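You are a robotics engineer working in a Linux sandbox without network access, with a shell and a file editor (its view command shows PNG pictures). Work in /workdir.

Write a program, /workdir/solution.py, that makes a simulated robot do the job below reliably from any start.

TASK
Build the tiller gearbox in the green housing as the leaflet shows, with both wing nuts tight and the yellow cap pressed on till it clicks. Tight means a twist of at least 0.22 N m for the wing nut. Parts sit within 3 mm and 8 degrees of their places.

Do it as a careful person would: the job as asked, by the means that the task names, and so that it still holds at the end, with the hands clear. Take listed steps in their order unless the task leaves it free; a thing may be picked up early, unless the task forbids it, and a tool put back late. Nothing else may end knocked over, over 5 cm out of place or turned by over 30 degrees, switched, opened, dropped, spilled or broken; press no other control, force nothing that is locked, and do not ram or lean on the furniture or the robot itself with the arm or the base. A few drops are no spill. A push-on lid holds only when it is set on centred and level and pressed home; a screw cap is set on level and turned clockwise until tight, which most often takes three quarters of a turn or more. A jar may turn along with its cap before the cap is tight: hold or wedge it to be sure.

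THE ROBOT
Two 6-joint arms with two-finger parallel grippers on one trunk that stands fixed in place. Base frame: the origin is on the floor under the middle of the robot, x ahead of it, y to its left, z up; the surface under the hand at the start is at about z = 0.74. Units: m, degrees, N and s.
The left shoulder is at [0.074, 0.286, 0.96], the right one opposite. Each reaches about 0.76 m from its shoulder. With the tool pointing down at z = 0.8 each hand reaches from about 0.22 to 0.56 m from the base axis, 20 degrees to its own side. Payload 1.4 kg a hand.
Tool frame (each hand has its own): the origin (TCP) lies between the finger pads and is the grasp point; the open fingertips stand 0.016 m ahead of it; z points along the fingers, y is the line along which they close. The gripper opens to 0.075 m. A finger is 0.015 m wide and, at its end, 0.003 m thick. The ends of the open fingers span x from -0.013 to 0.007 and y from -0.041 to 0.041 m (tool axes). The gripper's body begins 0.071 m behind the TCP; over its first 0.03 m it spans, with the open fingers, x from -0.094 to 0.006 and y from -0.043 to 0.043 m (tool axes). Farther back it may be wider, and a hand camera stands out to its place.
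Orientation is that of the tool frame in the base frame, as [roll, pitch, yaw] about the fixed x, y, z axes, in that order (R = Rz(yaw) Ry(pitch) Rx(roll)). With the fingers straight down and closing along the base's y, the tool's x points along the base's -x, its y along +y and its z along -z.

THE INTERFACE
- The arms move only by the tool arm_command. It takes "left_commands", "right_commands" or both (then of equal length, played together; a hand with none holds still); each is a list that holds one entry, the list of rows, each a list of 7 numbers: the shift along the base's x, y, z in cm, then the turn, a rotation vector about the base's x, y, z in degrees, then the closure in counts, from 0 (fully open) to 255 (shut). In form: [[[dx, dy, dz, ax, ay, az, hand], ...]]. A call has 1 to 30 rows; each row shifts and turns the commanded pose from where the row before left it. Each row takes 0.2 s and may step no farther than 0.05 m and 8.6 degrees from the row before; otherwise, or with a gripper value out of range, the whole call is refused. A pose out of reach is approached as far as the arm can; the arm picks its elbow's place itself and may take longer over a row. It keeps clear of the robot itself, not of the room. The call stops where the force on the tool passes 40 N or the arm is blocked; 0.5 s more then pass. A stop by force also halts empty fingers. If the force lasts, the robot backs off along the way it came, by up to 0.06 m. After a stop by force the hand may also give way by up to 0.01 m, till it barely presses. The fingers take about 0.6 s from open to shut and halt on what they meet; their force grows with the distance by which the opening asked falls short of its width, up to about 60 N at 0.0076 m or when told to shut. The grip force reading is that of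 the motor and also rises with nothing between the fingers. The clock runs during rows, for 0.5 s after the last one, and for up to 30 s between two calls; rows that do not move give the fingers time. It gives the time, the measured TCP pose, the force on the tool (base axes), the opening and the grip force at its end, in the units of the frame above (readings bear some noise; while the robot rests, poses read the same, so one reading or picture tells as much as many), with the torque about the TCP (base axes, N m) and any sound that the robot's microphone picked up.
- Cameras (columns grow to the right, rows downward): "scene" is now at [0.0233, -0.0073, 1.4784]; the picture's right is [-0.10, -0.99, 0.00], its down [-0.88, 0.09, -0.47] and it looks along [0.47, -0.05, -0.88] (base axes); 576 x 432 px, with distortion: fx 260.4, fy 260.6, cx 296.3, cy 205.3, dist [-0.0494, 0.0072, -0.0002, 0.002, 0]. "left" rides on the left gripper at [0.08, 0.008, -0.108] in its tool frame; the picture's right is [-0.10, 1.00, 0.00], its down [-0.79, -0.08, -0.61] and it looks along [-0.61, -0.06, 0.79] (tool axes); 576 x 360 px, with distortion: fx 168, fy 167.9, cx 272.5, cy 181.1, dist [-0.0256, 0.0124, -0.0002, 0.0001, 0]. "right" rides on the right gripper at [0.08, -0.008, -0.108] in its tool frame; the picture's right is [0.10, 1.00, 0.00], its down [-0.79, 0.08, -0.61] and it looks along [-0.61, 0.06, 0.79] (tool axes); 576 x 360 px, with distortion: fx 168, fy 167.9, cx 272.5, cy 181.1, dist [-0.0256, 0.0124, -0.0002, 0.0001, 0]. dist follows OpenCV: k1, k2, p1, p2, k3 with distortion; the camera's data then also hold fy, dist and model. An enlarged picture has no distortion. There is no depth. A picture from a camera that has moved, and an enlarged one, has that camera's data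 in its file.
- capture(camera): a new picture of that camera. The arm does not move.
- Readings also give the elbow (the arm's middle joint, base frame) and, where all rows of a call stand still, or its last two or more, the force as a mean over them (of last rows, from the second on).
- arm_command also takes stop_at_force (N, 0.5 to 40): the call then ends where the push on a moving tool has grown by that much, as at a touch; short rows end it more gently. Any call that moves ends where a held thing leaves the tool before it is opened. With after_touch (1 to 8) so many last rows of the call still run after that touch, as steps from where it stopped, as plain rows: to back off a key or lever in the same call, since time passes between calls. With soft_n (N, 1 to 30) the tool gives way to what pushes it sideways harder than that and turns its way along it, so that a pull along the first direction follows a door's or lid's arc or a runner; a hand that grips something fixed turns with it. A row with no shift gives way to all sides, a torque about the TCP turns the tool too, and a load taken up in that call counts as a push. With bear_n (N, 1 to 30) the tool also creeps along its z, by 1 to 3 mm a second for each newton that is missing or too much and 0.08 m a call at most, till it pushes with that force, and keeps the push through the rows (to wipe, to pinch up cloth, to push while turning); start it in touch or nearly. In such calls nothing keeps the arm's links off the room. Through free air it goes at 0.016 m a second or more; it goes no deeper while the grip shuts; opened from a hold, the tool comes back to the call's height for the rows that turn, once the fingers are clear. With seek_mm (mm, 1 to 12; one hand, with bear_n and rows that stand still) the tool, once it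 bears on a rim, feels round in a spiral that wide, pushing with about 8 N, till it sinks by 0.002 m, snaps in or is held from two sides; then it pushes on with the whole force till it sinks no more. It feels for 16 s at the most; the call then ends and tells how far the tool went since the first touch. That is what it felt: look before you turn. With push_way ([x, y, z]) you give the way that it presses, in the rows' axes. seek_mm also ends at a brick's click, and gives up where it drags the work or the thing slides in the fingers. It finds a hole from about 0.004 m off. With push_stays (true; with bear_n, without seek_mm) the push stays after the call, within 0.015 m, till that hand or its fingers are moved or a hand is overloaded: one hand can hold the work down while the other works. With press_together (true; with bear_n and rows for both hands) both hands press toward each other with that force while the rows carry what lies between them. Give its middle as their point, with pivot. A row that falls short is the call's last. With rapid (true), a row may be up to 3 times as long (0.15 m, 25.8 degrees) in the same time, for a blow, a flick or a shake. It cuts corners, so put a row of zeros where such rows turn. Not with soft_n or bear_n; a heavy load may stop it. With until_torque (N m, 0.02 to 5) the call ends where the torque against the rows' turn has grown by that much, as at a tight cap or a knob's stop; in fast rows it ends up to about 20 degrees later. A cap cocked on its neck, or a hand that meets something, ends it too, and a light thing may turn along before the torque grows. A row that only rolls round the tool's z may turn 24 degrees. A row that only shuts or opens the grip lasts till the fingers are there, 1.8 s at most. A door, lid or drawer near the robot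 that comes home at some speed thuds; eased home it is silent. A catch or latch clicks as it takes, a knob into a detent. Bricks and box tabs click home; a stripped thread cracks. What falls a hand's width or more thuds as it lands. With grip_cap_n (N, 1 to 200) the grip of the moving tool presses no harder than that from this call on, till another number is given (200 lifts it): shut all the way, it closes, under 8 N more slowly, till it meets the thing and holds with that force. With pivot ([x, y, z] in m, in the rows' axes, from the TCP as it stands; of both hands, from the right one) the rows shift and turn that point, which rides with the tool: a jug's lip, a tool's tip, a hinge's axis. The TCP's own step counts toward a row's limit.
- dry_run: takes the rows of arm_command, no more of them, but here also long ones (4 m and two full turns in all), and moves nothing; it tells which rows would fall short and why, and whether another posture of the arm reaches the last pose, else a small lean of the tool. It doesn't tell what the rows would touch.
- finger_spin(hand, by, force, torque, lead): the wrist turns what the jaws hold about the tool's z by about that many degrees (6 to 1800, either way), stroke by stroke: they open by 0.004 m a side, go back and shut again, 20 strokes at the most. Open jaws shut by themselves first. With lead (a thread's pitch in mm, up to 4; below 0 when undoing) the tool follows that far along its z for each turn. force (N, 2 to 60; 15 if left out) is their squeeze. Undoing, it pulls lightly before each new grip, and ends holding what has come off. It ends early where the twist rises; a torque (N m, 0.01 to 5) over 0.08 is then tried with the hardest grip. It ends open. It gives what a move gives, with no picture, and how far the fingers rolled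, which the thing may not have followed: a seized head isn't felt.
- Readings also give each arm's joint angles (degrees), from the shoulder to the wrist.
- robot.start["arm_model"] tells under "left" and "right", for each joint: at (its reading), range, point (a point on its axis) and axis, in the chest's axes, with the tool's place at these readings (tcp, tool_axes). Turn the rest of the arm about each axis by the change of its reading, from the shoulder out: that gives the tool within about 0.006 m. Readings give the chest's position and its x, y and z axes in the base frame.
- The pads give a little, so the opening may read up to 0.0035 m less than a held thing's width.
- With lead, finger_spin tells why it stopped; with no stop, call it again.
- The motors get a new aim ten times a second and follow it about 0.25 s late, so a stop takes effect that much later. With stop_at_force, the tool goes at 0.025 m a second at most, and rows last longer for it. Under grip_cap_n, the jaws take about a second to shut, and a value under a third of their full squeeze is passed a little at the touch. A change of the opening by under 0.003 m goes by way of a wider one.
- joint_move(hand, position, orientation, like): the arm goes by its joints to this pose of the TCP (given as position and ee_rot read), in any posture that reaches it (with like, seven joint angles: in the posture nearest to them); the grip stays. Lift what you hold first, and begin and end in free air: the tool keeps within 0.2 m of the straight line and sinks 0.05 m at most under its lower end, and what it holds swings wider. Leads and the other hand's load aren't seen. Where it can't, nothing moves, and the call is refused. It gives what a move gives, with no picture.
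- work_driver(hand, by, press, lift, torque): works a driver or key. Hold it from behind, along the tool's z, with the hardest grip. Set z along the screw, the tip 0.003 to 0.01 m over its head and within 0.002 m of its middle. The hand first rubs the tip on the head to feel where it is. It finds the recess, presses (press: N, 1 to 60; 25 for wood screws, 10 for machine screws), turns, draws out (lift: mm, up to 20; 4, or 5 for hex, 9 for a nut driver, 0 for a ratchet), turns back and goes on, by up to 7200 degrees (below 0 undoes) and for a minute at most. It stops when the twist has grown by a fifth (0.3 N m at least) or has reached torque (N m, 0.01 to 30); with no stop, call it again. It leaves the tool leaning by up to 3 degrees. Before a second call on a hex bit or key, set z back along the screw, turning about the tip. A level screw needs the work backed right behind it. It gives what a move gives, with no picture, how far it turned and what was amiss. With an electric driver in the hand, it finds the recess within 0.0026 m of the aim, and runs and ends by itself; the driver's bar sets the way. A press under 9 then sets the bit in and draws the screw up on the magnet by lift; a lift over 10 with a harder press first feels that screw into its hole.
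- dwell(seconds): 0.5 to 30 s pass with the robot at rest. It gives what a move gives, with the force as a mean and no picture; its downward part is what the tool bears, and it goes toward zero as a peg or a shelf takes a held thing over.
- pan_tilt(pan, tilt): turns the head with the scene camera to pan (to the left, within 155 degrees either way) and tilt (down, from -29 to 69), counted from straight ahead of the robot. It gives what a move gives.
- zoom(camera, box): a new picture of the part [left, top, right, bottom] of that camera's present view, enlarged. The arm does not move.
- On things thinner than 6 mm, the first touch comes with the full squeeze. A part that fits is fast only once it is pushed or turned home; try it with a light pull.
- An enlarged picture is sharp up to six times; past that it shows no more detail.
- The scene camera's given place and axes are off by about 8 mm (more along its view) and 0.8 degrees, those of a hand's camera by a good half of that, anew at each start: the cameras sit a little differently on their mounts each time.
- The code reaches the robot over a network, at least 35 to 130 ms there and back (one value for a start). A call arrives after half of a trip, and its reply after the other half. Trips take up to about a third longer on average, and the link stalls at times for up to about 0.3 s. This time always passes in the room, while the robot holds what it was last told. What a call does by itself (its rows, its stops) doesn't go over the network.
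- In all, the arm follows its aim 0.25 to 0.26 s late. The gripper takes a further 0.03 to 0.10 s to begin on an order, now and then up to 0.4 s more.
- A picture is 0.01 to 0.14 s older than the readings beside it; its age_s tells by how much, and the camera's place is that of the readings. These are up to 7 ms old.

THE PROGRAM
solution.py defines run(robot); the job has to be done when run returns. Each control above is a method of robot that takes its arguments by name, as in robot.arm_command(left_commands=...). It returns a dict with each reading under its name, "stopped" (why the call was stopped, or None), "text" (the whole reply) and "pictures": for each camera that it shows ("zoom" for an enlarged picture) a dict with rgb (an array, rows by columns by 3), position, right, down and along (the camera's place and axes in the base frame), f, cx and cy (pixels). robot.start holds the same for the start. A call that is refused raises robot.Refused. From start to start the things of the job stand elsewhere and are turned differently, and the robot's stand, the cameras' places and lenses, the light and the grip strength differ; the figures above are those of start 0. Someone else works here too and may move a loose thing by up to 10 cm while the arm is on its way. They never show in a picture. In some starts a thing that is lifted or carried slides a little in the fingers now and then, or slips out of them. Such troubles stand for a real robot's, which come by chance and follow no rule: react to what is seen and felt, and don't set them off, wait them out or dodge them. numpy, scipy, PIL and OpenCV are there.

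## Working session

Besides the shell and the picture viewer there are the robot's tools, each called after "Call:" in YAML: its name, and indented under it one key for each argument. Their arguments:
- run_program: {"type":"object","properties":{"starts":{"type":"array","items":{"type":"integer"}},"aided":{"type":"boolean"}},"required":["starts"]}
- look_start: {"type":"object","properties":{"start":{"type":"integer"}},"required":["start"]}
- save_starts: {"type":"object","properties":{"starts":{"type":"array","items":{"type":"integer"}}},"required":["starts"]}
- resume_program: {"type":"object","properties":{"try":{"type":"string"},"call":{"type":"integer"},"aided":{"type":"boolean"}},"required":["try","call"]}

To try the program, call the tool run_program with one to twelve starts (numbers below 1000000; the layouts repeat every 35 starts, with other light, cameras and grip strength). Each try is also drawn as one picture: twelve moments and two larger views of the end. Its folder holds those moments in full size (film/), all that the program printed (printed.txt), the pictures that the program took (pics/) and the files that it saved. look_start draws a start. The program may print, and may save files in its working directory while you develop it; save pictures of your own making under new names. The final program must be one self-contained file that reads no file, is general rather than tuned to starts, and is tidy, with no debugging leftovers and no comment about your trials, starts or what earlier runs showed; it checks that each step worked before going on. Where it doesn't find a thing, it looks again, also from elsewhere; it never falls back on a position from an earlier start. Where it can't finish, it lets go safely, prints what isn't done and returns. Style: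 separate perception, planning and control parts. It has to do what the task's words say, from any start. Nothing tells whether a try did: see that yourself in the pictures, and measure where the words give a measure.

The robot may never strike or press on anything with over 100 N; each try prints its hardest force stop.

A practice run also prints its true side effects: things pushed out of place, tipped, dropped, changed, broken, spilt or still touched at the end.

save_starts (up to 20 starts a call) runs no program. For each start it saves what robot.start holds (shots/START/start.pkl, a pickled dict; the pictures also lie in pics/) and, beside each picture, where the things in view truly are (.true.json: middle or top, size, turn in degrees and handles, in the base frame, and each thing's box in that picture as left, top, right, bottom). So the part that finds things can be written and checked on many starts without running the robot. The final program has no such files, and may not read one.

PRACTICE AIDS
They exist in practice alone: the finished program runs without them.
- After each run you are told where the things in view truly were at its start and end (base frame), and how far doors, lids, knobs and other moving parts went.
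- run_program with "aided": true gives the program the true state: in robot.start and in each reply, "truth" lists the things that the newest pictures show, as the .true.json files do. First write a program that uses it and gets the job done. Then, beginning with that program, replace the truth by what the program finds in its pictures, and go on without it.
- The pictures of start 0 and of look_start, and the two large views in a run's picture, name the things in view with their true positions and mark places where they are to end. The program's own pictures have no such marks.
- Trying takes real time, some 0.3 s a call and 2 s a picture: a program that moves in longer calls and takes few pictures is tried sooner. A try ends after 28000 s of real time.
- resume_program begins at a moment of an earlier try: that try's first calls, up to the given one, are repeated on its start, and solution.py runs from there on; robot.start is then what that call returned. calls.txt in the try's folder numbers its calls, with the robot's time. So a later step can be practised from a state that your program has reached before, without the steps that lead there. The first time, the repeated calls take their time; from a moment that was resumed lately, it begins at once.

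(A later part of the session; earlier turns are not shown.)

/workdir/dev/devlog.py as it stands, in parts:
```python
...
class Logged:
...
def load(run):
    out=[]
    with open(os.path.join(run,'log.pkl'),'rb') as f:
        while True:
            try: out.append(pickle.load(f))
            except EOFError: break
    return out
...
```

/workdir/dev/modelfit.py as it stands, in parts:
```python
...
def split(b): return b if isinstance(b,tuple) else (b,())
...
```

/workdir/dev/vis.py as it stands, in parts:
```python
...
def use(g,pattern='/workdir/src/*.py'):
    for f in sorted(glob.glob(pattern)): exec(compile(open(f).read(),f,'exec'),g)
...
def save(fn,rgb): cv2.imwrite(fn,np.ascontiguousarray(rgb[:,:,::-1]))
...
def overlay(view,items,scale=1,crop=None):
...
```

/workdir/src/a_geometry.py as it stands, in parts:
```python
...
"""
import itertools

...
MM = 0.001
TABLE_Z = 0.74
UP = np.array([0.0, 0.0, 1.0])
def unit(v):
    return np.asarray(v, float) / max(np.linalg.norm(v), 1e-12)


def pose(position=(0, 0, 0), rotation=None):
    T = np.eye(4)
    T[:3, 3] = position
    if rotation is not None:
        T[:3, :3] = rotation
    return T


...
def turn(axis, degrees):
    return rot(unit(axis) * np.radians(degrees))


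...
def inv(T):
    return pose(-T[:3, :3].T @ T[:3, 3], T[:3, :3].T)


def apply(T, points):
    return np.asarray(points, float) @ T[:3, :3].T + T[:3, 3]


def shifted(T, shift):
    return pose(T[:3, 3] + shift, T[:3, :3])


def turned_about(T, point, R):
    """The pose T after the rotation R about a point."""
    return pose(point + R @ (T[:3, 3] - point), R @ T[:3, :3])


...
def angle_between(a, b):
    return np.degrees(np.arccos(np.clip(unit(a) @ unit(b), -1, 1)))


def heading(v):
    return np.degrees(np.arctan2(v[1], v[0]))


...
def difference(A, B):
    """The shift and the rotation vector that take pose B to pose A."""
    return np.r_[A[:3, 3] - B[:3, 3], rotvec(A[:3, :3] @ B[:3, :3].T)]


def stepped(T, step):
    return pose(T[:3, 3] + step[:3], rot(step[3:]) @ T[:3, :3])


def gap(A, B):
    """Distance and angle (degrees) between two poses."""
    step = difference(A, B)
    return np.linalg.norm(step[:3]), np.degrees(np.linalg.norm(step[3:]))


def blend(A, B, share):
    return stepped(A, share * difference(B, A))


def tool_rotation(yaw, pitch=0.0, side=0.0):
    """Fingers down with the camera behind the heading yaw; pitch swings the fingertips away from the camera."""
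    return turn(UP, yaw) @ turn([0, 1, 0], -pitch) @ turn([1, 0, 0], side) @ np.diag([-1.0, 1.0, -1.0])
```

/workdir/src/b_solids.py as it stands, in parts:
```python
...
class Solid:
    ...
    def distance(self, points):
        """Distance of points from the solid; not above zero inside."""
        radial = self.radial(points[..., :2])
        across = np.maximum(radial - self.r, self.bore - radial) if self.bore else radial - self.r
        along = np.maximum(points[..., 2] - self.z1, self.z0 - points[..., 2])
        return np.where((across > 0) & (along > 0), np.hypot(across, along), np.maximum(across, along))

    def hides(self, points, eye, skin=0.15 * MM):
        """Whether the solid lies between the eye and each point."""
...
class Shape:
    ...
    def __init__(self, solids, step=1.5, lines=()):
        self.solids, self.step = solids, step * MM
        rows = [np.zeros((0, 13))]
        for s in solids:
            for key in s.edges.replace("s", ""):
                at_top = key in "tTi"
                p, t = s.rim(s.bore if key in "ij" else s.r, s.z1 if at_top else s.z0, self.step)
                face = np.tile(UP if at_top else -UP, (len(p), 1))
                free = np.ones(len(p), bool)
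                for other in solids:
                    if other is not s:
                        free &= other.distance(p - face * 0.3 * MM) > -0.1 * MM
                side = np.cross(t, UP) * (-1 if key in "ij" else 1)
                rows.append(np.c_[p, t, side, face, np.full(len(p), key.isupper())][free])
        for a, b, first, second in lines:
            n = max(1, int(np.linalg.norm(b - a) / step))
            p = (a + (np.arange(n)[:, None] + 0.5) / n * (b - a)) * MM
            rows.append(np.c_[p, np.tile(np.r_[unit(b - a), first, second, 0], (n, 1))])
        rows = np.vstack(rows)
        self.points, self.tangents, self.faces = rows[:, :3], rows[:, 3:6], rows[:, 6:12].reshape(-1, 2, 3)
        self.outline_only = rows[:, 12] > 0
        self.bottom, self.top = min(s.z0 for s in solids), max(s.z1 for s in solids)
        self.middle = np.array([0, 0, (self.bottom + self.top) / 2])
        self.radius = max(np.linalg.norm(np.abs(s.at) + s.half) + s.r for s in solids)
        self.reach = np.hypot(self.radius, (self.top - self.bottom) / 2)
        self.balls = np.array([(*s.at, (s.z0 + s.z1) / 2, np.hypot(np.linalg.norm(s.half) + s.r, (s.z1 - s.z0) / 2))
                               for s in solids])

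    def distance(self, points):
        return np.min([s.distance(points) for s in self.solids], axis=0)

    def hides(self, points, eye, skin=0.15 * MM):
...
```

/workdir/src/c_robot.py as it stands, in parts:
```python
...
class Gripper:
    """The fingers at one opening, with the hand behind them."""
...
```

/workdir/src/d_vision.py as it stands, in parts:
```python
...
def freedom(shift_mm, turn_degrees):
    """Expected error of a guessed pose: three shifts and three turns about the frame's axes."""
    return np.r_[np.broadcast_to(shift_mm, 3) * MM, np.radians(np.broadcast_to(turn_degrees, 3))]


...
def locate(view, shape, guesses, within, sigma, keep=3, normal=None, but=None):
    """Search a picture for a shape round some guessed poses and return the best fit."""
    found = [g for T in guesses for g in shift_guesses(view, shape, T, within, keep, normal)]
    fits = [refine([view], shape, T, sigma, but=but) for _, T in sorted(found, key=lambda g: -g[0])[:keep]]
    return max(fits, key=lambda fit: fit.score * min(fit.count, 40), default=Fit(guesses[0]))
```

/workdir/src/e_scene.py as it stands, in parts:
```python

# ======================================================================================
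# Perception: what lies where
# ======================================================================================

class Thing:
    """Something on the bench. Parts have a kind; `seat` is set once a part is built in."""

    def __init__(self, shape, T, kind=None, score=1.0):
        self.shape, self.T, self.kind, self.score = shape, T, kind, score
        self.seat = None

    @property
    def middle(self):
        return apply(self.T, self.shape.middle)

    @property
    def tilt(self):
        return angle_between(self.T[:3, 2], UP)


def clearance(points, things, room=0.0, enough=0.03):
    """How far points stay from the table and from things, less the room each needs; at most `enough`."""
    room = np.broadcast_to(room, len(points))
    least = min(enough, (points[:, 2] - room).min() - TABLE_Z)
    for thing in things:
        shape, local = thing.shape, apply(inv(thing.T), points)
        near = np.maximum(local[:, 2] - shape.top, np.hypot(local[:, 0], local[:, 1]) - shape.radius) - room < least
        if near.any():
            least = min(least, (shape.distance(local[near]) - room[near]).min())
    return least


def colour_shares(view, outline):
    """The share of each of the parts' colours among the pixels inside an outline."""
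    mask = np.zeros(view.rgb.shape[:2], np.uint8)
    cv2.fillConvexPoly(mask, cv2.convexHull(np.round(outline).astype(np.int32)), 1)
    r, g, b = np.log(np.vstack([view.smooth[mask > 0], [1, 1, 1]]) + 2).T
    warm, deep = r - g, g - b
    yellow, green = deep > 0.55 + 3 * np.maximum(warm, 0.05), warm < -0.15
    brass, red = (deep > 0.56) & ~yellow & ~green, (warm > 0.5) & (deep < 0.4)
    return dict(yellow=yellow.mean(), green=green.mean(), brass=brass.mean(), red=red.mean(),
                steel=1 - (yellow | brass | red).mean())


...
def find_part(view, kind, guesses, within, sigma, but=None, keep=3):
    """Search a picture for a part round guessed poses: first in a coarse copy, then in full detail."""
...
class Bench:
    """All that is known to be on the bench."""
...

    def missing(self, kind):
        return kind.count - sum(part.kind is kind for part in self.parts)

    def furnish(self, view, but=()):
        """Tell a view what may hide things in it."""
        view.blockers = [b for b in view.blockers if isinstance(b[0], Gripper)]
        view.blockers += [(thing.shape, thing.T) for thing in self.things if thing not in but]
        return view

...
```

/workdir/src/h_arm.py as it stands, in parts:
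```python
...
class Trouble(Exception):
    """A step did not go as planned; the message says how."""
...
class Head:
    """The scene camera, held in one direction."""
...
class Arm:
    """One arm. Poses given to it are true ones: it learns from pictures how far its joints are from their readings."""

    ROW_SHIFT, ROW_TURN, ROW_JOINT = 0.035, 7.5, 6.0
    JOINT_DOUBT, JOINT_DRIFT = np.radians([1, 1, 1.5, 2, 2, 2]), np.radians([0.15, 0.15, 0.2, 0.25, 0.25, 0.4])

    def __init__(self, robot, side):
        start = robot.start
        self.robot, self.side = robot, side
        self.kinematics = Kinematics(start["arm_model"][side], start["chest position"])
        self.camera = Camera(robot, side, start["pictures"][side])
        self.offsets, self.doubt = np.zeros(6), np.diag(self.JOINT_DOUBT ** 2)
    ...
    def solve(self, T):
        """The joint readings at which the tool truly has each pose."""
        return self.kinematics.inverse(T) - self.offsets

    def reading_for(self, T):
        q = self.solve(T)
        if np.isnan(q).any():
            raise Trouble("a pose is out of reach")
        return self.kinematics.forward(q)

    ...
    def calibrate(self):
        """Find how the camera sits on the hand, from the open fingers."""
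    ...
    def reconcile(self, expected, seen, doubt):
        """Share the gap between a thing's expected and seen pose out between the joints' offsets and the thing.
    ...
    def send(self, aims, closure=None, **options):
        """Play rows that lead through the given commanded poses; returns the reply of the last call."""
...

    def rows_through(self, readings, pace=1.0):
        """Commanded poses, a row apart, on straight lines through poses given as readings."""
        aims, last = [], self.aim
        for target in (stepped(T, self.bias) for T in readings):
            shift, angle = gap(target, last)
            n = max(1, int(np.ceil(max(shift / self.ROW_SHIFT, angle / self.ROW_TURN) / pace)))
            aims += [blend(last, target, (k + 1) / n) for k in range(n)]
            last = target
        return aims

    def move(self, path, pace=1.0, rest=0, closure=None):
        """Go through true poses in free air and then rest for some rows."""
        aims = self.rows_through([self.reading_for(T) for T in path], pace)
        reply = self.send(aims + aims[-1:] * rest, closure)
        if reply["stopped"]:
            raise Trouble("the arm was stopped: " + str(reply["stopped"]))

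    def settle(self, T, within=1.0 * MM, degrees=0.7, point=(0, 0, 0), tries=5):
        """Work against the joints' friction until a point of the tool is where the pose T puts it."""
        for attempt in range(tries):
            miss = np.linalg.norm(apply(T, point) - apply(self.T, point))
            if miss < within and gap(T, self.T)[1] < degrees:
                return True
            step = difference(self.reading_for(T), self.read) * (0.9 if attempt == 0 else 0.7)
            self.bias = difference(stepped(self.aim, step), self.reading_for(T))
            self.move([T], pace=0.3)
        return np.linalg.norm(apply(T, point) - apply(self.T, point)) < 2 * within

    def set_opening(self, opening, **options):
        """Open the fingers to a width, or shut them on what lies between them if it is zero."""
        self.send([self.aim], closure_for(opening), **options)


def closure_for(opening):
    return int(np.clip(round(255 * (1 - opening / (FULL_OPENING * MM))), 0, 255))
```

```bash
cd /workdir; python3 - <<'E'
import re
def sub(fn,a,b,n=1):
    s=open(fn).read(); assert a in s,(fn,a); open(fn,'w').write(s.replace(a,b,n))

# ---- group of shapes
open('src/b_solids.py','a').write('''

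class Group:
    """Posed shapes that stay together. Only those in `drawn` give edges; all of them hide what is behind them."""

    def __init__(self, drawn, others=()):
        self.drawn, self.members = drawn, [*drawn, *others]
        self.middle, self.reach = drawn[0][0].middle, drawn[0][0].reach

    def edges(self, eye):
        found = []
        for shape, T in self.drawn:
            points, tangents = shape.edges(apply(inv(T), eye))
            points, tangents = apply(T, points), tangents @ T[:3, :3].T
            for other, place in self.members:
                if place is not T:
                    seen = ~other.hides(apply(inv(place), points), apply(inv(place), eye))
                    points, tangents = points[seen], tangents[seen]
            found.append((points, tangents))
        return tuple(map(np.vstack, zip(*found)))
''')
sub('src/b_solids.py','''        self.radius = max(''','''        self.extent = np.max([np.abs(s.at) + s.half + s.r for s in solids], axis=0)
        self.radius = max(''')

# ---- batch clearance
s=open('src/e_scene.py').read()
a=s.index('def clearance'); b=s.index('def colour_shares')
s=s[:a]+'''def clearance(points, things, room=0.0, enough=0.012):
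    """How far each set of points stays from the table and from things, less the room each point needs."""
    flat, room = points.reshape(-1, 3), np.broadcast_to(room, points.shape[:-1]).ravel()
    least = np.minimum(flat[:, 2] - TABLE_Z - room, enough)
    x, y, z = np.ascontiguousarray(flat.T)
    for thing in things:
        low, high = thing.box(enough + room.max(initial=0))
        near = np.flatnonzero((z < high[2]) & (x > low[0]) & (x < high[0]) & (y > low[1]) & (y < high[1]))
        if len(near):
            least[near] = np.minimum(least[near], thing.shape.distance(apply(inv(thing.T), flat[near])) - room[near])
    return least.reshape(points.shape[:-1]).min(-1)


'''+s[b:]
s=s.replace('''        return angle_between(self.T[:3, 2], UP)

''','''        return angle_between(self.T[:3, 2], UP)

    def box(self, margin=0.0):
        """The lowest and the highest corner of an upright box round the thing."""
        half = np.abs(self.T[:3, :3]) @ np.r_[self.shape.extent, (self.shape.top - self.shape.bottom) / 2] + margin
        return self.middle - half, self.middle + half

''',1)
s=s.replace('''    def missing(self, kind):''','''    @property
    def loose(self):
        return [part for part in self.parts if not part.seat]

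    def assembly(self):
        """The housing with all that is built into it, in the housing's frame."""
        built = [(part.kind, inv(self.housing.T) @ part.T) for part in self.parts if part.seat]
        return Group([(HOUSING, np.eye(4))] + [(kind.shape, T) for kind, T in built if kind in (GASKET, COVER)],
                     [(kind.shape, T) for kind, T in built if kind not in (GASKET, COVER)])

    def missing(self, kind):''',1)
open('src/e_scene.py','w').write(s)

open('src/c_seats.py','w').write('''

class Hold:
    """A place where the fingers can take a part, in mm. They close square to the part's axis.

    at: the point between the pads. depth and across: how far behind the fingertips, and how far toward the
    camera, that point lies. spins: the headings that the hand may have in the part's frame; any, if None.
    """

    def __init__(self, at, width, depth, across=-0.5, spins=None, cost=0.0):
        self.at, self.width, self.spins, self.cost = np.array(at) * MM, width * MM, spins, cost
        self.pad = np.array([across, 0, TIP_Z - depth]) * MM

    def grip(self, spin, pitch):
        """The tool's pose in the part's frame."""
        R = tool_rotation(spin, pitch)
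        return pose(self.at - R @ self.pad, R)


def tip_holds(z, width, spins=None, cost=0.0):
    """Holds at the very ends of the fingers: in the middle, and at either corner for a pitched hand."""
    return [Hold((0, 0, z), width, depth, across, spins, cost + extra)
            for depth, across, extra in ((3.5, 0, 0), (3, 3.5, 0.4), (2.5, -3.5, 0.4))]


HOLDS = {
    BUSH: tip_holds(18, 25.6) + tip_holds(6, 17.7, cost=1.0),
    PINION: [Hold((0, 0, 66), 11.9, 10, -3)],
    DOUBLE: [Hold((0, 0, 55), 11.9, 7, -2)] + tip_holds(55, 11.9, cost=0.6)[1:],
    OUTPUT: [Hold((0, 0, 73), 11.9, 10, -3)],
    DOWEL: tip_holds(18, 10),
    GASKET: [Hold((x, y, 0.7), 8.9, 3.5, spins=(0, 180)) for x in (-33, 33) for y in (44.45, -44.45)],
    COVER: [Hold((SHAFT_X[1], 0, 35), 27.6, 7, -2)],
    NUT: tip_holds(6, 16, (0, 180)),
    CAP: tip_holds(6.5, 34),
}


class Seat:
    """Where a part belongs, in the housing's frame in mm.

    entry: the height of the part's origin at which it first meets the gearbox. drop: how far above its seat it
    may be let go. spins: the turns about its axis that it may have there; any, if None.
    """

    def __init__(self, name, kind, at, entry, drop=0.0, spins=None):
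        self.name, self.kind, self.spins = name, kind, spins
        self.T, self.travel, self.drop = pose(np.array(at) * MM), (entry - at[2]) * MM, drop * MM


COVER_Z = RIM_Z + GASKET_THICKNESS
SEATS = [Seat(name + " bush", BUSH, (x, 0, 13.5), BOSS_Z, 4) for name, x in zip(("input", "middle", "output"), SHAFT_X)]
SEATS += [Seat(kind.name, kind, (x, 0, 15), 35) for kind, x in zip((PINION, DOUBLE, OUTPUT), SHAFT_X)]
SEATS += [Seat(name + " dowel", DOWEL, (0, y, 32.3), RIM_Z, 3) for name, y in (("far", DOWEL_Y), ("near", -DOWEL_Y))]
SEATS += [Seat("gasket", GASKET, (0, 0, RIM_Z), STUD_Z, 6, (0, 180)), Seat("cover", COVER, (0, 0, COVER_Z), 88, spins=(0,))]
SEATS += [Seat(name + " wing nut", NUT, (x, 0, COVER_Z + 23.2), STUD_Z) for name, x in (("left", -STUD_X), ("right", STUD_X))]
SEATS += [Seat("cap", CAP, (SHAFT_X[1], 0, COVER_Z + 35), COVER_Z + 43)]
''')

open('src/g_planner.py','w').write('''

# ======================================================================================
# Planning: grips and ways
# ======================================================================================

SPINS, PITCHES = np.arange(0, 360, 15.0), np.arange(-180, 180, 5.0)
BACK_OFF, LIFT, SPARE = 0.04, 0.025, 3.5 * MM


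def spun(degrees):
    return pose(rotation=turn(UP, degrees))


def backed(tools, distance):
    """Tool poses drawn back along the fingers."""
    return tools @ pose((0, 0, -distance))


def raised(poses, height):
    return pose(UP * height) @ poses


def spread(poses, points):
    """The same points at each of several poses."""
    return points @ np.swapaxes(poses[..., :3, :3], -1, -2) + poses[..., None, :3, 3]


@functools.lru_cache(None)
def probes(opening_mm):
    return Gripper(opening_mm * MM).probes()


def hand_room(tools, opening, things, enough=0.012):
    """How far the hand stays from things at each pose."""
    points, room = probes(round(opening / MM))
    return clearance(spread(tools, points), things, room, enough)


@functools.lru_cache(None)
def own_costs(kind, hold):
    """For each pitch, the cost of a hold; infinite where the fingers would strike the part itself."""
    grips = np.array([hold.grip((hold.spins or (90,))[0], pitch) for pitch in PITCHES])
    room = kind.shape.distance(spread(grips, probes(round(hold.width / MM + 3))[0])).min(-1)
    return np.where(room > 0.6 * MM, hold.cost, np.inf)


class Transfer:
    """One way to move a part: the arm, the hold, the grip in the part's frame and the part's pose at the end."""

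    def __init__(self, arm, hold, grip, goal, cost):
        self.arm, self.hold, self.grip, self.goal, self.cost = arm, hold, grip, goal, cost


class Planner:
    """Chooses grips and ways that the arms can reach and that keep clear of all on the bench."""

    def __init__(self, bench, arms):
        self.bench, self.arms = bench, arms

    def others(self, part):
        return [thing for thing in self.bench.things if thing is not part]

    @staticmethod
    def reach_costs(arm, *poses):
        slack = np.min([arm.kinematics.slack(arm.solve(T)) for T in poses], axis=0)
        return np.where(slack > 4, (np.maximum(20 - slack, 0) / 11) ** 2, np.inf)

    def rate(self, part, T, hold, spins, rise, drop=0.0, wanted=True):
        """The cost of each arm, spin and pitch for holding a part at the pose T and rising with it."""
        grips = np.array([hold.grip(0, pitch) for pitch in PITCHES])
        about_hold = np.array([pose(hold.at) @ spun(spin) @ pose(-hold.at) for spin in spins])
        tools = T @ about_hold[:, None] @ grips
        lean = np.degrees(np.arccos(np.clip(-tools[..., 2, 2], -1, 1)))
        chosen = (lean < 66) & np.isfinite(own_costs(part.kind, hold)) & wanted
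        tools, costs = tools[chosen], np.full((len(self.arms), *lean.shape), np.inf)
        rated = np.array([self.reach_costs(arm, tools, backed(tools, BACK_OFF), raised(tools, rise)) for arm in self.arms])
        reached = np.isfinite(rated).any(0)
        tools = raised(tools[reached], drop)
        room = np.min([hand_room(poses, hold.width + 2 * SPARE, self.others(part), 0.008)
                       for poses in (tools, backed(tools, BACK_OFF), raised(tools, rise))], axis=0) / MM
        rated[:, reached] += np.where(room > 0.4, 3 / (room.clip(0) + 1), np.inf)
        costs[:, chosen] = rated + (lean[chosen] / 28) ** 2
        return costs

    def pick_spins(self, T, hold):
        """The spins worth trying; the first keeps the fingers level on a leaning part."""
        return np.array(hold.spins, float) if hold.spins else SPINS + (heading(T[2, :2]) if abs(T[2, 2]) < 0.99 else 0)

    def transfer(self, part, T, goals, rise, drop=0.0, any_spin=False, sweep=None):
        """The cheapest way to take a part at T to one of some goals, or None.

        With any_spin the part may end turned about its axis. `sweep` rates whole strokes from the single poses.
        """
        best = None
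        for hold in HOLDS[part.kind]:
            if best and best.cost < 3 + hold.cost and hold.cost:
                break
            spins = self.pick_spins(T, hold)
            picks = self.rate(part, T, hold, spins, LIFT) + own_costs(part.kind, hold)
            for goal in goals if np.isfinite(picks).any() else ():
                if any_spin:
                    places = self.rate(part, goal, hold, SPINS, rise, drop, np.isfinite(picks).any((0, 1)))
                    totals = picks[:, :, None] + (sweep(places) if sweep else places)[:, None]
                else:
                    totals = (picks + self.rate(part, goal, hold, spins, rise, drop, np.isfinite(picks).any(0)))[:, :, None]
                arm, first, last, pitch = np.unravel_index(totals.argmin(), totals.shape)
                if totals.min() < (best.cost if best else np.inf):
                    end = goal @ spun(SPINS[last] - spins[first]) if any_spin else goal
                    best = Transfer(self.arms[arm], hold, hold.grip(spins[first], PITCHES[pitch]), end, totals.min())
        return best

    def to_seat(self, part, T, seat):
        goal = self.bench.housing.T @ seat.T
        return self.transfer(part, T, [goal @ spun(spin) for spin in seat.spins or (0,)], seat.travel + 0.012, seat.drop,
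                             seat.spins is None, stroke_costs if seat.kind is NUT else None)

    def opening(self, part, tool, hold):
        """The widest useful opening with which the fingers get round a hold."""
        for spare in (9 * MM, 7 * MM, 5 * MM):
            wide, narrow = (hand_room(tool, hold.width + 2 * s, self.others(part), 0.003) for s in (spare, SPARE))
            if wide > narrow - 0.3 * MM:
                return hold.width + 2 * spare
        return hold.width + 2 * SPARE

    def lifted(self, arm, T, z):
        """Joint angles for the pose T brought up to a height, and drawn toward the shoulder if need be."""
        T = raised(T, max(z - T[2, 3], 0))
        inward = unit((arm.kinematics.base - T[:3, 3]) * [1, 1, 0])
        options = arm.solve(np.array([shifted(T, inward * d) for d in np.arange(0, 0.15, 0.01)]))
        return options[np.argmax(np.minimum(arm.kinematics.slack(options), 4))]

    def route(self, arm, goal, opening, part=None, held=None):
        """Poses that lead the tool to a goal: up, across by the joints, and down. `held` is the part's pose in the hand."""
        start, forward = arm.T, lambda q: arm.kinematics.forward(q + arm.offsets)
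        things = self.others(part) if held is not None else self.bench.things
        best = None
        for z in min(start[2, 3], goal[2, 3]) + np.arange(0, 0.26, 0.02):
            ends = np.array([self.lifted(arm, T, z) for T in (start, goal)])
            if np.isnan(ends).any():
                continue
            steps = max(np.degrees(np.abs(ends[1] - ends[0])).max() / 2, gap(*forward(ends))[0] / 0.012)
            across = forward(np.linspace(*ends, 2 + int(steps)))
            room = hand_room(across, opening, things, 0.016).min()
            if held is not None:
                room = min(room, clearance(spread(across @ held, part.kind.skin), things, enough=0.016).min())
            if best is None or room > best[0] + MM:
                best = room, across
            if room > 0.015:
                break
        if best is None or best[0] < 0.002:
            raise Trouble("there is no clear way")
        return [*best[1], goal]


def stroke_costs(costs, degrees=180):
    """From the cost of each spin, the cost of a clockwise stroke that starts there."""
    return np.max([np.roll(costs, k, axis=1) for k in range(-1, degrees // 15 + 2)], axis=0)
''')
sub('src/a_geometry.py','import itertools','import functools\nimport itertools')
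E
cat > dev/truthbench.py <<'E'
"""Bench from saved truth (development only)."""
import json,glob,pickle,numpy as np
NAMES={'flanged bush':'bush','dowel pin':'dowel','red housing gasket':'gasket','gear cover':'cover','yellow blanking cap':'cap'}
def part_from_truth(g,t,offset=0):
    kinds={k.name:k for k in g['HOLDS']}; k=kinds.get(NAMES.get(t['name'],t['name']))
    if k is None: return None
    R=g['turn'](g['UP'],t['yaw'])@g['turn']([0,1,0],t.get('tilt') or 0)
    return g['Thing'](k.shape,g['pose'](np.array(t['centre'])+offset-R@k.shape.middle,R),k)
E
python3 - <<'E'
import pickle,json,sys
sys.path.insert(0,'/workdir/dev')
from devlog import load
L=load('/workdir/runs/007_start2')
for t in L[6][3]['truth']: print(t)
E
```

```text
{'name': 'flanged bush', 'centre': [0.308, -0.131, 0.751], 'size': [0.026, 0.025, 0.022], 'yaw': 79.0, 'tilt': 180, 'foot_top_z': [0.74, 0.761]}
{'name': 'flanged bush', 'centre': [0.521, -0.263, 0.76], 'size': [0.026, 0.025, 0.022], 'yaw': 128.0, 'tilt': 0, 'foot_top_z': [0.749, 0.77]}
{'name': 'flanged bush', 'centre': [0.431, -0.216, 0.76], 'size': [0.026, 0.025, 0.022], 'yaw': 136.0, 'tilt': 0, 'foot_top_z': [0.749, 0.77]}
{'name': 'input pinion', 'centre': [0.459, -0.272, 0.789], 'size': [0.027, 0.027, 0.081], 'yaw': 132.0, 'tilt': 0, 'foot_top_z': [0.749, 0.83]}
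{'name': 'double gear', 'centre': [0.391, -0.438, 0.772], 'size': [0.063, 0.063, 0.065], 'yaw': -142.0, 'tilt': 0, 'foot_top_z': [0.74, 0.805]}
{'name': 'output gear', 'centre': [0.507, -0.1, 0.775], 'size': [0.067, 0.067, 0.089], 'yaw': 167.0, 'tilt': 60, 'foot_top_z': [0.721, 0.828]}
{'name': 'dowel pin', 'centre': [0.376, -0.103, 0.76], 'size': [0.01, 0.01, 0.024], 'yaw': -29.0, 'tilt': 0, 'foot_top_z': [0.748, 0.772]}
{'name': 'red housing gasket', 'centre': [0.3, 0.28, 0.758], 'size': [0.209, 0.127, 0.001], 'yaw': -90.0, 'tilt': 0, 'foot_top_z': [0.757, 0.758]}
{'name': 'gear cover', 'centre': [0.615, 0.347, 0.761], 'size': [0.211, 0.127, 0.043], 'yaw': 72.0, 'tilt': 0, 'foot_top_z': [0.74, 0.783]}
{'name': 'wing nut', 'centre': [0.294, 0.043, 0.749], 'size': [0.038, 0.016, 0.019], 'yaw': 161.0, 'tilt': 0, 'foot_top_z': [0.74, 0.759]}
{'name': 'wing nut', 'centre': [0.294, -0.026, 0.749], 'size': [0.038, 0.016, 0.019], 'yaw': 129.0, 'tilt': 0, 'foot_top_z': [0.74, 0.759]}
{'name': 'yellow blanking cap', 'centre': [0.581, -0.178, 0.745], 'size': [0.034, 0.034, 0.011], 'yaw': 58.0, 'tilt': 0, 'foot_top_z': [0.74, 0.751]}
```

```bash
cd /workdir; python3 - <<'E'
def sub(fn,a,b,n=1):
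    s=open(fn).read(); assert a in s,(fn,a); open(fn,'w').write(s.replace(a,b,n))
sub('src/g_planner.py','''            steps = max(np.degrees(np.abs(ends[1] - ends[0])).max() / 2, gap(*forward(ends))[0] / 0.012)
            across = forward(np.linspace(*ends, 2 + int(steps)))
''','''            rows = 1 + int(max(np.degrees(np.abs(ends[1] - ends[0])).max() / 6, gap(*forward(ends))[0] / 0.03))
            across = forward(np.linspace(*ends, 3 * rows + 1))
''')
sub('src/g_planner.py','return [*best[1], goal]','return [*best[1][::3], goal]')
sub('src/a_geometry.py','''def tool_rotation(''','''def spun(degrees):
    return pose(rotation=turn(UP, degrees))


def spin_between(T, reference):
    """The turn about its own z that brings a pose nearest to another."""
    R = T[:3, :3].T @ reference[:3, :3]
    return np.degrees(np.arctan2(R[1, 0] - R[0, 1], R[0, 0] + R[1, 1]))


def backed(tools, distance):
    """Tool poses drawn back along the fingers."""
    return tools @ pose((0, 0, -distance))


def raised(poses, height):
    return pose(UP * height) @ poses


def spread(poses, points):
    """The same points at each of several poses."""
    return points @ np.swapaxes(poses[..., :3, :3], -1, -2) + poses[..., None, :3, 3]


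def tool_rotation(''')
s=open('src/g_planner.py').read()
s=s[:s.index('def spun')]+s[s.index('@functools.lru_cache'):]
open('src/g_planner.py','w').write(s)

s=open('src/h_arm.py').read()
s=s.replace("ROW_SHIFT, ROW_TURN, ROW_JOINT = 0.035, 7.5, 6.0","ROW_SHIFT, ROW_TURN = 0.04, 8.0")
a=s.index('    def rows_through'); b=s.index('    def set_opening')
s=s[:a]+'''    def rows_through(self, readings, pace=1.0):
        """Commanded poses, a row apart, on straight lines through poses given as readings."""
        aims, last = [], self.aim
        for target in (stepped(T, self.bias) for T in readings):
            shift, angle = gap(target, last)
            n = max(1, int(np.ceil(max(shift / self.ROW_SHIFT, angle / self.ROW_TURN) / pace)))
            aims += [blend(last, target, (k + 1) / n) for k in range(n)]
            last = target
        return aims

    def move(self, path, pace=1.0, rest=0, closure=None):
        """Go through true poses in free air and then rest for some rows."""
        aims = self.rows_through([self.reading_for(T) for T in path], pace)
        reply = self.send(aims + aims[-1:] * rest, closure)
        if reply["stopped"]:
            raise Trouble("the arm was stopped: " + str(reply["stopped"]))

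    def lean_into(self, T, gain, most=np.ones(6)):
        """Change the lead of the command over the reading by a share of what is missing to the pose T."""
        reading = self.reading_for(T)
        self.bias = difference(stepped(self.aim, difference(reading, self.read) * gain * most), reading)

    def miss(self, T, point):
        """How far a point of the tool is from where the pose T puts it."""
        return apply(T, point) - apply(self.T, point)

    def settle(self, T, point, within=0.7 * MM, degrees=0.7, tries=5):
        """Work against the joints' friction until a point of the tool is where the pose T puts it."""
        for attempt in range(tries):
            miss = self.miss(T, point)
            if np.linalg.norm(miss * [1, 1, 0.6]) < within and gap(T, self.T)[1] < degrees:
                break
            self.lean_into(T, 0.9 if attempt == 0 else 0.7)
            self.move([T], pace=0.3)

    def lower(self, T, point, steer_until, step=4 * MM, most_lag=7 * MM):
        """Go straight down to the pose T in short steps, steering while more than steer_until is left.

        Ends where something bears the tool; returns the height that is left.
        """
        self.bias[2] = lead = (self.aim - self.read)[2, 3]
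        level = -self.miss(T, point)[2]
        while True:
            left = -self.miss(T, point)[2]
            if left < 0.3 * MM or left - level > most_lag:
                return left
            if left > steer_until:
                here = difference(self.reading_for(raised(T, left)), self.read)
                self.bias += 0.5 * here * [1, 1, 0, 1, 1, 1]
            level -= min(step, max(left, 1.5 * MM))
            self.move([raised(T, level)], pace=0.1)
            LOG("lower", "left %.1f level %.1f" % (-self.miss(T, point)[2] / MM, level / MM), (self.miss(T, point)[:2] / MM).round(1), np.degrees(difference(T, self.T)[3:]).round(1), self.force)

'''+s[b:]
s=s.replace('''        reading = self.reading_for(T)
        self.bias = difference(stepped(self.aim, difference(reading, self.read) * gain * most), reading)''','''        reading = self.reading_for(T)
        self.bias = difference(stepped(self.aim, difference(reading, self.read) * gain), reading)''').replace("gain, most=np.ones(6))","gain)")
s=s.replace("self.bias[2] = lead = (self.aim - self.read)[2, 3]\n        level = -self.miss(T, point)[2]","level = -self.miss(T, point)[2]\n        self.bias = difference(self.aim, self.reading_for(raised(T, level)))")
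open('src/h_arm.py','w').write(s)

open('src/i_handling.py','w').write('''

# ======================================================================================
# Control: handling one part
# ======================================================================================

class Lost(Trouble):
    """A part is not where it was thought to be."""


class Hand:
    """An arm at work on the bench, steered by its camera."""

    def __init__(self, arm, bench, planner):
        self.arm, self.bench, self.planner = arm, bench, planner
        self.part = self.held = self.hold = None
        self.aligned = False

    # ---------------------------------------------------------------- looking

    def fix(self, around=None):
        """Look at the housing and take from it where the tool truly is."""
        arm, housing = self.arm, self.bench.housing
        view = arm.look(housing.middle if around is None else around, 0.125 if self.aligned else 0.2)
        view.blockers += [(part.shape, part.T) for part in self.bench.loose if part is not self.part]
        view.blockers += [(self.part.shape, arm.T @ self.held)] if self.part else []
        shape, sigma = self.bench.assembly(), freedom(20, 8)
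        fit = refine([view], shape, housing.T, sigma, (8, 5, 3, 2)) if self.aligned else Fit(housing.T)
        if fit.score < 0.55:
            guesses = [raised(turned_about(housing.T, housing.middle, turn(UP, a)), z)
                       for a in (-5, -2.5, 0, 2.5, 5) for z in (-0.02, 0, 0.02)]
            rough = locate(view, shape, guesses, 0.06, sigma, keep=5)
            fit = max(fit, refine([view], shape, rough.T, sigma, (10, 6, 4, 3, 2)), key=lambda f: f.score)
        LOG("fix", "%.2f" % fit.score, fit.count, (difference(fit.T, housing.T) * [1e3, 1e3, 1e3, 57, 57, 57]).round(1))
        if fit.score < 0.4:
            raise Trouble("the hand's camera does not find the housing")
        seen = fit.T
        for _ in range(2):
            seen = arm.reconcile(housing.T, seen, freedom(0.02, 0.01)) @ seen
        self.aligned = True

    def find(self, part, within, sigma):
        """Search the hand camera's picture for a part near its known pose."""
        view = self.arm.look(part.middle, max(part.shape.reach + within, 0.03) * 1.5)
        fit = find_part(self.bench.furnish(view, [part]), part.kind, [part.T], within, sigma)
        if part.kind.period < 90:
            fit.T = fit.T @ spun(spin_between(fit.T, part.T))
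        LOG("find", part.kind.name, "%.2f" % fit.score, fit.count, (difference(fit.T, part.T) * [1e3, 1e3, 1e3, 57, 57, 57]).round(1))
        return fit

    def sight(self, part, within):
        """Look at a loose part and bring its pose and the arm's into agreement."""
        lean = 1.5 if min(part.tilt, 180 - part.tilt) < 6 else 8
        fit = self.find(part, within, freedom(8, (lean, lean, 10)))
        if fit.score < 0.4:
            raise Lost("the " + part.kind.name + " is not where it was seen")
        centre = pose(part.shape.middle)
        part.T = self.arm.reconcile(part.T @ centre, fit.T @ centre, freedom((3, 3, 2), (2 * lean, 2 * lean, 30))) @ fit.T

    def inspect(self):
        """Measure how the part sits in the fingers."""
        arm, part = self.arm, self.part
        view = arm.look(apply(arm.T @ self.held, part.shape.middle), part.shape.reach * 1.5 + 0.006)
        view.pose, view.blockers = arm.mount, [(Gripper(self.hold.width), np.eye(4))]
        fit = find_part(view, part.kind, [self.held], 0.006, freedom((3, 1, 3), (2, 6, 6)))
        LOG("held", part.kind.name, "%.2f" % fit.score, fit.count, (difference(fit.T, self.held) * [1e3, 1e3, 1e3, 57, 57, 57]).round(1))
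        if fit.score < 0.35:
            raise Lost("the " + part.kind.name + " is not in the fingers")
        self.held = fit.T if part.kind.period else fit.T @ spun(spin_between(fit.T, self.held))

    # ---------------------------------------------------------------- moving

    def travel(self, goal, opening=None):
        """Go to a pose by a clear way, with the fingers at an opening if they are empty."""
        arm = self.arm
        path = self.planner.route(arm, goal, max(opening or 0, arm.opening), self.part, self.held)
        arm.bias = np.zeros(6)
        arm.move(path, rest=2, closure=None if opening is None else closure_for(opening))

    def align(self):
        """Learn the joints' offsets from a first look at the housing."""
        middle, base = self.bench.housing.middle, self.arm.kinematics.base
        outward = unit((middle - base) * [1, 1, 0])
        self.travel(pose(middle - 0.06 * outward + 0.17 * UP, tool_rotation(heading(outward), 5)))
        self.fix()

    def park(self):
        side = np.sign(self.arm.kinematics.base[1])
        self.travel(pose((0.1, side * 0.5, 1.0), tool_rotation(side * 70)))

    def pick(self, part, transfer):
        """Take a part and lift it clear of what it stood on."""
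        arm, hold, grip = self.arm, transfer.hold, transfer.grip
        opening = self.planner.opening(part, part.T @ grip, hold)
        self.travel(backed(part.T @ grip, BACK_OFF), opening)
        self.sight(part, 0.022)
        arm.move([backed(part.T @ grip, d) for d in (BACK_OFF - 0.003, 0.013)], pace=0.3, rest=1)
        self.sight(part, 0.005)
        arm.lean_into(backed(part.T @ grip, 0.013), 0.8)
        arm.move([part.T @ grip], pace=0.15)
        arm.settle(part.T @ grip, hold.pad, 0.9 * MM, 1.5, 3)
        LOG("at grip", (arm.miss(part.T @ grip, hold.pad) / MM).round(1))
        held = inv(arm.T) @ part.T
        arm.set_opening(0)
        LOG("gripped %.1f of %.1f" % (arm.opening / MM, hold.width / MM))
        if not -4 * MM < arm.opening - hold.width < 2 * MM:
            arm.set_opening(opening)
            arm.move([backed(part.T @ grip, BACK_OFF)], pace=0.3)
            raise Lost("the fingers missed the " + part.kind.name)
        self.part, self.hold = part, hold
        self.held = shifted(held, [0, -apply(held, hold.at)[1], 0])
        arm.move([raised(arm.T, LIFT)], pace=0.2, rest=1)
        self.inspect()

    def release(self):
        """Open the fingers and draw them back."""
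        arm, part = self.arm, self.part
        part.T = arm.T @ self.held
        arm.bias = np.zeros(6)
        arm.aim, here = arm.aim, arm.T
        arm.send([blend(arm.aim, arm.read, 0.5)], closure_for(self.hold.width + 2 * SPARE))
        arm.send([arm.aim] * 2)
        self.part = self.held = self.hold = None
        arm.move([backed(here, BACK_OFF)], pace=0.25, rest=1)

    def bring(self, goal, height):
        """Bring the held part exactly over a goal at the housing."""
        arm, over = self.arm, raised(goal, height)
        self.travel(raised(over, 0.006) @ inv(self.held))
        self.fix()
        self.inspect()
        for _ in range(3):
            point = self.held[:3, 3]
            arm.move([over @ inv(self.held)], pace=0.2)
            arm.settle(over @ inv(self.held), point)
            self.fix()
            miss = arm.miss(over @ inv(self.held), point)
            LOG("over", (miss / MM).round(1), np.degrees(difference(over @ inv(self.held), arm.T)[3:]).round(1))
            if np.linalg.norm(miss[:2]) < 1.2 * MM:
                return

    def insert(self, seat, goal):
        """Set the held part on its seat and let go of it."""
        self.bring(goal, seat.travel + 0.005)
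        left = self.arm.lower(goal @ inv(self.held), self.held[:3, 3], seat.travel - 0.004)
        LOG("left %.1f" % (left / MM))
        part = self.part
        self.release()
        self.fix()
        part.T = goal
        fit = self.find(part, 0.004, freedom((2, 2, 6), (3, 3, 10)))
        part.T, part.seat = fit.T, seat
''')
E
cat > dev/harness.py <<'E'
"""Development harness: module from src, logging, overlays, checkpoints."""
import sys,types,pickle,os,time,io,traceback,numpy as np,cv2
sys.path.insert(0,'/workdir/dev')
import vis
from devlog import Logged
gen=types.ModuleType('gen'); sys.modules['gen']=gen; g=gen.__dict__
vis.use(g)
np.set_printoptions(precision=3,suppress=True,linewidth=200)
R=[None]; T0=time.time(); out=[None]
def LOG(*a):
    if out[0] is None: print(*a); return
    print(f'{R[0].n:4d} {time.time()-T0:4.0f}s',*a,file=out[0],flush=True)
g['LOG']=LOG
pending={}
_refine=g['refine']
def refine(views,shape,T,*a,**k):
    f=_refine(views,shape,T,*a,**k)
    v=views[0]
    if out[0] is not None and v.size[0]>=570 and len(views)==1:
        key=(id(v),id(shape))
        if key not in pending or pending[key][2].score<=f.score: pending[key]=(v,shape,f,v.pose.copy(),list(v.blockers),k.get('but'))
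    return f
g['refine']=refine
def flush():
    byview={}
    for v,shape,f,P,B,but in pending.values(): byview.setdefault(id(v),[]).append((v,shape,f,P,B))
    for items in byview.values():
        v=items[0][0]
        if not hasattr(v,'tag') or v.tag[1]=='scene': continue
        keep=v.pose,v.blockers; v.pose,v.blockers=items[0][3],items[0][4]
        items=sorted(items,key=lambda i:-i[2].score)[:2]
        im=vis.overlay(v,[(s,f.T) for _,s,f,_,_ in items]); v.pose,v.blockers=keep
        cv2.putText(im,f'{v.tag[0]} '+' '.join(f'{f.score:.2f}' for _,_,f,_,_ in items),(3,14),0,0.5,(255,255,0),1,cv2.LINE_AA)
        vis.save(f'dbg/{v.tag[0]:04d}.jpg',im)
    pending.clear()
_look=g['Arm'].look
def look(self,*a,**k):
    flush(); v=_look(self,*a,**k); v.tag=(R[0].n,self.side); return v
g['Arm'].look=look
def named():
    d={}
    for n,o in g.items():
        if isinstance(o,(g['Shape'],g['Kind'])): d[n]=o
        if isinstance(o,g['Kind']): d[n+'.shape']=o.shape
    for k,s in enumerate(g['SEATS']): d[f'seat{k}']=s
    for kind,hs in g['HOLDS'].items():
        for k,h in enumerate(hs): d[f'hold{kind.name}{k}']=h
    return d
def checkpoint(state,label=''):
    ids={id(o):n for n,o in named().items()}; ids[id(R[0])]='robot'
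    class P(pickle.Pickler):
        def persistent_id(s,o): return ids.get(id(o))
    with open(f'ck_{R[0].n}.pkl','wb') as f: P(f).dump(state)
    LOG('CHECKPOINT',R[0].n,label)
def restore(fn):
    d=named(); d['robot']=R[0]
    class U(pickle.Unpickler):
        def persistent_load(s,i): return d[i]
    with open(fn,'rb') as f: return U(f).load()
def begin(robot,first=0):
    R[0]=Logged(robot); R[0].n=first; out[0]=open('out.txt','w'); os.makedirs('dbg',exist_ok=True); return R[0]
def guarded(fn):
    try: fn()
    except Exception:
        LOG(traceback.format_exc()); print(traceback.format_exc()[-600:])
    flush()
E
cat > solution.py <<'E'
import sys
sys.path.insert(0,'/workdir/dev')
import harness as h
from harness import g,LOG
globals().update({k:v for k,v in g.items() if not k.startswith('__')})
import truthbench
def setup(robot):
    arms=[Arm(robot,s) for s in ('left','right')]
    for a in arms:
        s=1 if a.side=='left' else -1
        goal=pose((0.1,s*0.5,1.0),tool_rotation(s*70))
        q0,q1=a.joints,a.solve(goal); n=int(np.abs(np.degrees(q1-q0)).max()/6)+1
        a.move(list(a.kinematics.forward(np.linspace(q0,q1,n+1)[1:])),rest=1)
        LOG(a.side,a.calibrate(),(a.mount-a.stated_mount)[:3,3]/MM)
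    head=Head(robot)
    truth=robot.capture(camera='scene')['truth']
    v=head.look([0.43,-0.03,0.77],0.25)
    f=locate(v,HOUSING,[pose((0.43,-0.03,0.74),turn(UP,-90))],0.15,freedom(10,2),normal=UP)
    H=head.level(refine([head.look(f.T[:3,3]+[0,0,0.02],0.15)],HOUSING,f.T,freedom(10,2)).T)
    V=[head.look([0.45,0.28,0.75],0.36),head.look([0.45,-0.3,0.75],0.36)]
    b=Bench(H); FLAT=b.FLAT
    B=locate(V[1],BOARD,[H@pose((0.286,-0.015,0))],0.1,FLAT,normal=UP)
    R=locate(V[0],RACK,[H@pose((-0.3,-0.12,0))],0.1,FLAT,normal=UP)
    b.fixed+=[Thing(BOARD,B.T),Thing(RACK,R.T),Thing(ROBOT,pose((0,0,TABLE_Z)))]
    b.fixed.append(Thing(LEAFLET,H@pose((0,0.22,0))@pose(rotation=turn([1,0,0],62))@pose((0,0.148,0))))
    cover=[t for t in truth if t['name']=='gear cover'][0]; c=truthbench.part_from_truth(g,cover)
    offset=(locate(V[0],c.shape,[c.T],0.03,FLAT,normal=UP).T-c.T)[:3,3]*[1,1,0]
    b.parts=[p for p in (truthbench.part_from_truth(g,t,offset) for t in truth) if p]
    LOG('housing',H[:3,3],heading(H[:3,0]),'offset',offset,len(b.parts))
    planner=Planner(b,arms)
    return b,planner,{a:Hand(a,b,planner) for a in arms},head
def work(state,seats):
    b,planner,hands,head=state
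    for seat in seats:
        plans=[(planner.to_seat(p,p.T,seat),p) for p in b.loose if p.kind is seat.kind]
        t,part=min([x for x in plans if x[0]],key=lambda x:x[0].cost)
        LOG('PLAN',seat.name,t.arm.side,'cost %.1f'%t.cost,part.middle,'pick z',(part.T@t.grip)[:3,2],'place x',(t.goal@t.grip)[:3,0])
        hand=hands[t.arm]
        for o in hands.values():
            if o is not hand and o.arm.T[0,3]>0.15: o.park()
        if not hand.aligned: hand.align()
        hand.pick(part,t); hand.insert(seat,t.goal)
        h.checkpoint(state,seat.name)
def run(robot):
    robot=h.begin(robot)
    def go():
        state=setup(robot); h.checkpoint(state); work(state,SEATS[:4])
    h.guarded(go)
E
cat > dev/t3.py <<'E'
import harness as h, time
from harness import g
globals().update({k:v for k,v in g.items() if not k.startswith('__')})
import truthbench
from devlog import load
import sys,vis
class FakeRobot: pass
def bench_for(s):
    run=f'/workdir/runs/007_start{s}'; L=load(run); r=FakeRobot(); r.start=L[0][3]
    for p in r.start['pictures'].values(): p['rgb']=np.zeros((360,576,3),np.uint8)
    arms=[Arm(r,x) for x in ('left','right')]
    w=open(run+'/out.txt').read().split('\n')[2].replace('[',' ').replace(']',' ').split()
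    H=pose((float(w[1]),float(w[2]),TABLE_Z),turn(UP,float(w[4]))); b=Bench(H)
    b.fixed+=[Thing(BOARD,H@pose((0.2855,-0.015,0))),Thing(RACK,H@pose((-0.3005,-0.119,0))),Thing(ROBOT,pose((0,0,TABLE_Z))),Thing(LEAFLET,H@pose((0,0.22,0))@pose(rotation=turn([1,0,0],62))@pose((0,0.148,0)))]
    b.parts=[p for p in (truthbench.part_from_truth(g,t) for t in L[6][3]['truth']) if p]
    return b,arms
if __name__=='__main__':
  for s in map(int,sys.argv[1:]):
    b,arms=bench_for(s); pl=Planner(b,arms); o=[]; t0=time.time()
    for seat in SEATS:
        ps=[p for p in b.loose if p.kind is seat.kind]
        if not ps: continue
        plans=[(pl.to_seat(p,p.T,seat),p) for p in ps]
        t,part=min(plans,key=lambda x:x[0].cost if x[0] else 1e9)
        o.append(f'{seat.kind.name[:3]}:'+(f'{t.arm.side[0]}{t.cost:.1f}/{np.degrees(np.arccos(-(t.goal@t.grip)[2,2])):.0f}' if t else f'NONE{part.middle[:2]}t{part.tilt:.0f}'))
        part.T,part.seat=b.housing.T@seat.T,seat
    print(s,b.housing.T[:2,3],f'{time.time()-t0:.0f}s',*o,flush=True)
E
(python3 dev/t3.py 0 1 2 3 4 5 > /tmp/a.txt 2>&1 & python3 dev/t3.py 6 7 8 9 10 11 > /tmp/b.txt 2>&1; wait); cat /tmp/a.txt /tmp/b.txt
```

```text
0 [ 0.424 -0.064] 12s bus:r0.8/0 bus:r0.8/0 bus:r1.9/20 inp:r2.3/25 dou:r0.7/0 out:r0.7/0 dow:r0.8/0 dow:r0.8/0 gas:l1.1/0 cov:l1.3/15 win:l3.0/5 win:NONE[ 0.559 -0.254]t0 cap:r2.3/5
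1 [0.472 0.094] 8s bus:l0.8/0 bus:l2.0/20 bus:r1.4/15 inp:l0.9/10 dou:l1.2/15 out:r1.7/20 dow:l2.7/25 dow:r1.5/15 gas:l1.3/5 cov:l1.0/5 win:l2.2/5 win:NONE[ 0.619 -0.103]t0 cap:r3.3/25
2 [ 0.428 -0.023] 14s bus:r0.8/0 bus:r0.8/0 bus:NONE[ 0.308 -0.131]t180 inp:r0.8/5 dou:r0.7/0 out:r3.4/30 dow:l1.5/10 gas:l1.4/0 cov:l2.0/20 win:l2.2/5 win:r2.0/0 cap:r1.8/5
3 [0.428 0.033] 11s bus:l0.8/0 bus:r0.8/0 bus:r1.1/10 inp:r1.2/15 dou:l1.7/20 out:r0.7/0 dow:l0.9/5 dow:l1.2/10 gas:l1.1/0 cov:l0.7/5 win:l2.1/0 win:r2.1/0 cap:r3.4/25
4 [ 0.378 -0.067] 10s bus:r0.8/0 bus:r1.2/10 bus:r1.5/15 inp:r0.9/5 dou:r0.7/0 out:r0.7/0 dow:NONE[ 0.317 -0.218]t90 gas:l1.5/10 cov:l0.9/10 win:r2.3/5 win:NONE[ 0.245 -0.024]t0 cap:r2.9/25
5 [0.363 0.015] 13s bus:r0.8/0 bus:l3.2/30 bus:NONE[ 0.25  -0.081]t180 inp:l1.2/15 dou:r0.7/0 out:r0.7/0 dow:r0.8/0 dow:r0.8/0 gas:l1.0/0 cov:l0.7/0 win:NONE[ 0.514 -0.045]t0 win:NONE[ 0.373 -0.122]t0 cap:r1.3/0
6 [ 0.427 -0.071] 11s bus:r0.8/0 bus:r0.8/0 bus:r1.3/5 inp:r0.9/10 dou:r0.7/0 out:r0.7/0 dow:r0.8/0 dow:r0.8/0 gas:l2.4/0 cov:l1.3/15 win:l4.0/10 win:NONE[ 0.597 -0.028]t0 cap:r2.4/10
7 [ 0.375 -0.022] 12s bus:r0.8/0 bus:l0.8/0 bus:r1.3/10 inp:r0.7/0 dou:r0.7/0 out:r1.1/10 dow:r0.8/0 dow:r0.8/0 gas:l1.5/0 cov:l0.7/5 win:l3.4/5 win:NONE[ 0.196 -0.045]t0 cap:r2.4/5
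8 [0.422 0.032] 10s bus:r1.1/5 bus:r0.8/0 bus:r0.8/0 inp:l0.7/0 dou:l1.8/20 out:r0.7/0 dow:l1.1/0 gas:l1.4/5 cov:l0.7/5 win:l2.0/0 win:r2.0/0 cap:r3.4/25
9 [ 0.414 -0.022] 13s bus:l0.8/0 bus:r0.8/0 bus:r0.8/0 inp:l0.7/0 dou:r0.7/0 out:r1.2/15 dow:r0.8/0 dow:r1.5/10 gas:l1.4/0 cov:l0.9/10 win:l3.5/10 win:NONE[0.572 0.059]t0 cap:r1.3/0
10 [ 0.476 -0.058] 8s bus:r1.0/0 bus:r1.9/20 bus:r3.2/30 inp:r1.0/10 dou:r0.7/5 out:r0.7/0 dow:r3.4/30 dow:r5.4/40 gas:l1.4/10 cov:NONE[0.583 0.173]t0 win:l3.1/5 win:NONE[0.463 0.108]t0 cap:r5.7/45
11 [0.47  0.031] 8s bus:r1.9/20 bus:r1.2/5 bus:r3.2/30 inp:l0.7/0 dou:r5.0/45 out:r1.0/10 dow:l1.5/15 dow:r0.8/0 gas:l1.5/0 cov:l0.9/10 win:l2.4/0 win:r2.4/5 cap:r1.5/15
```

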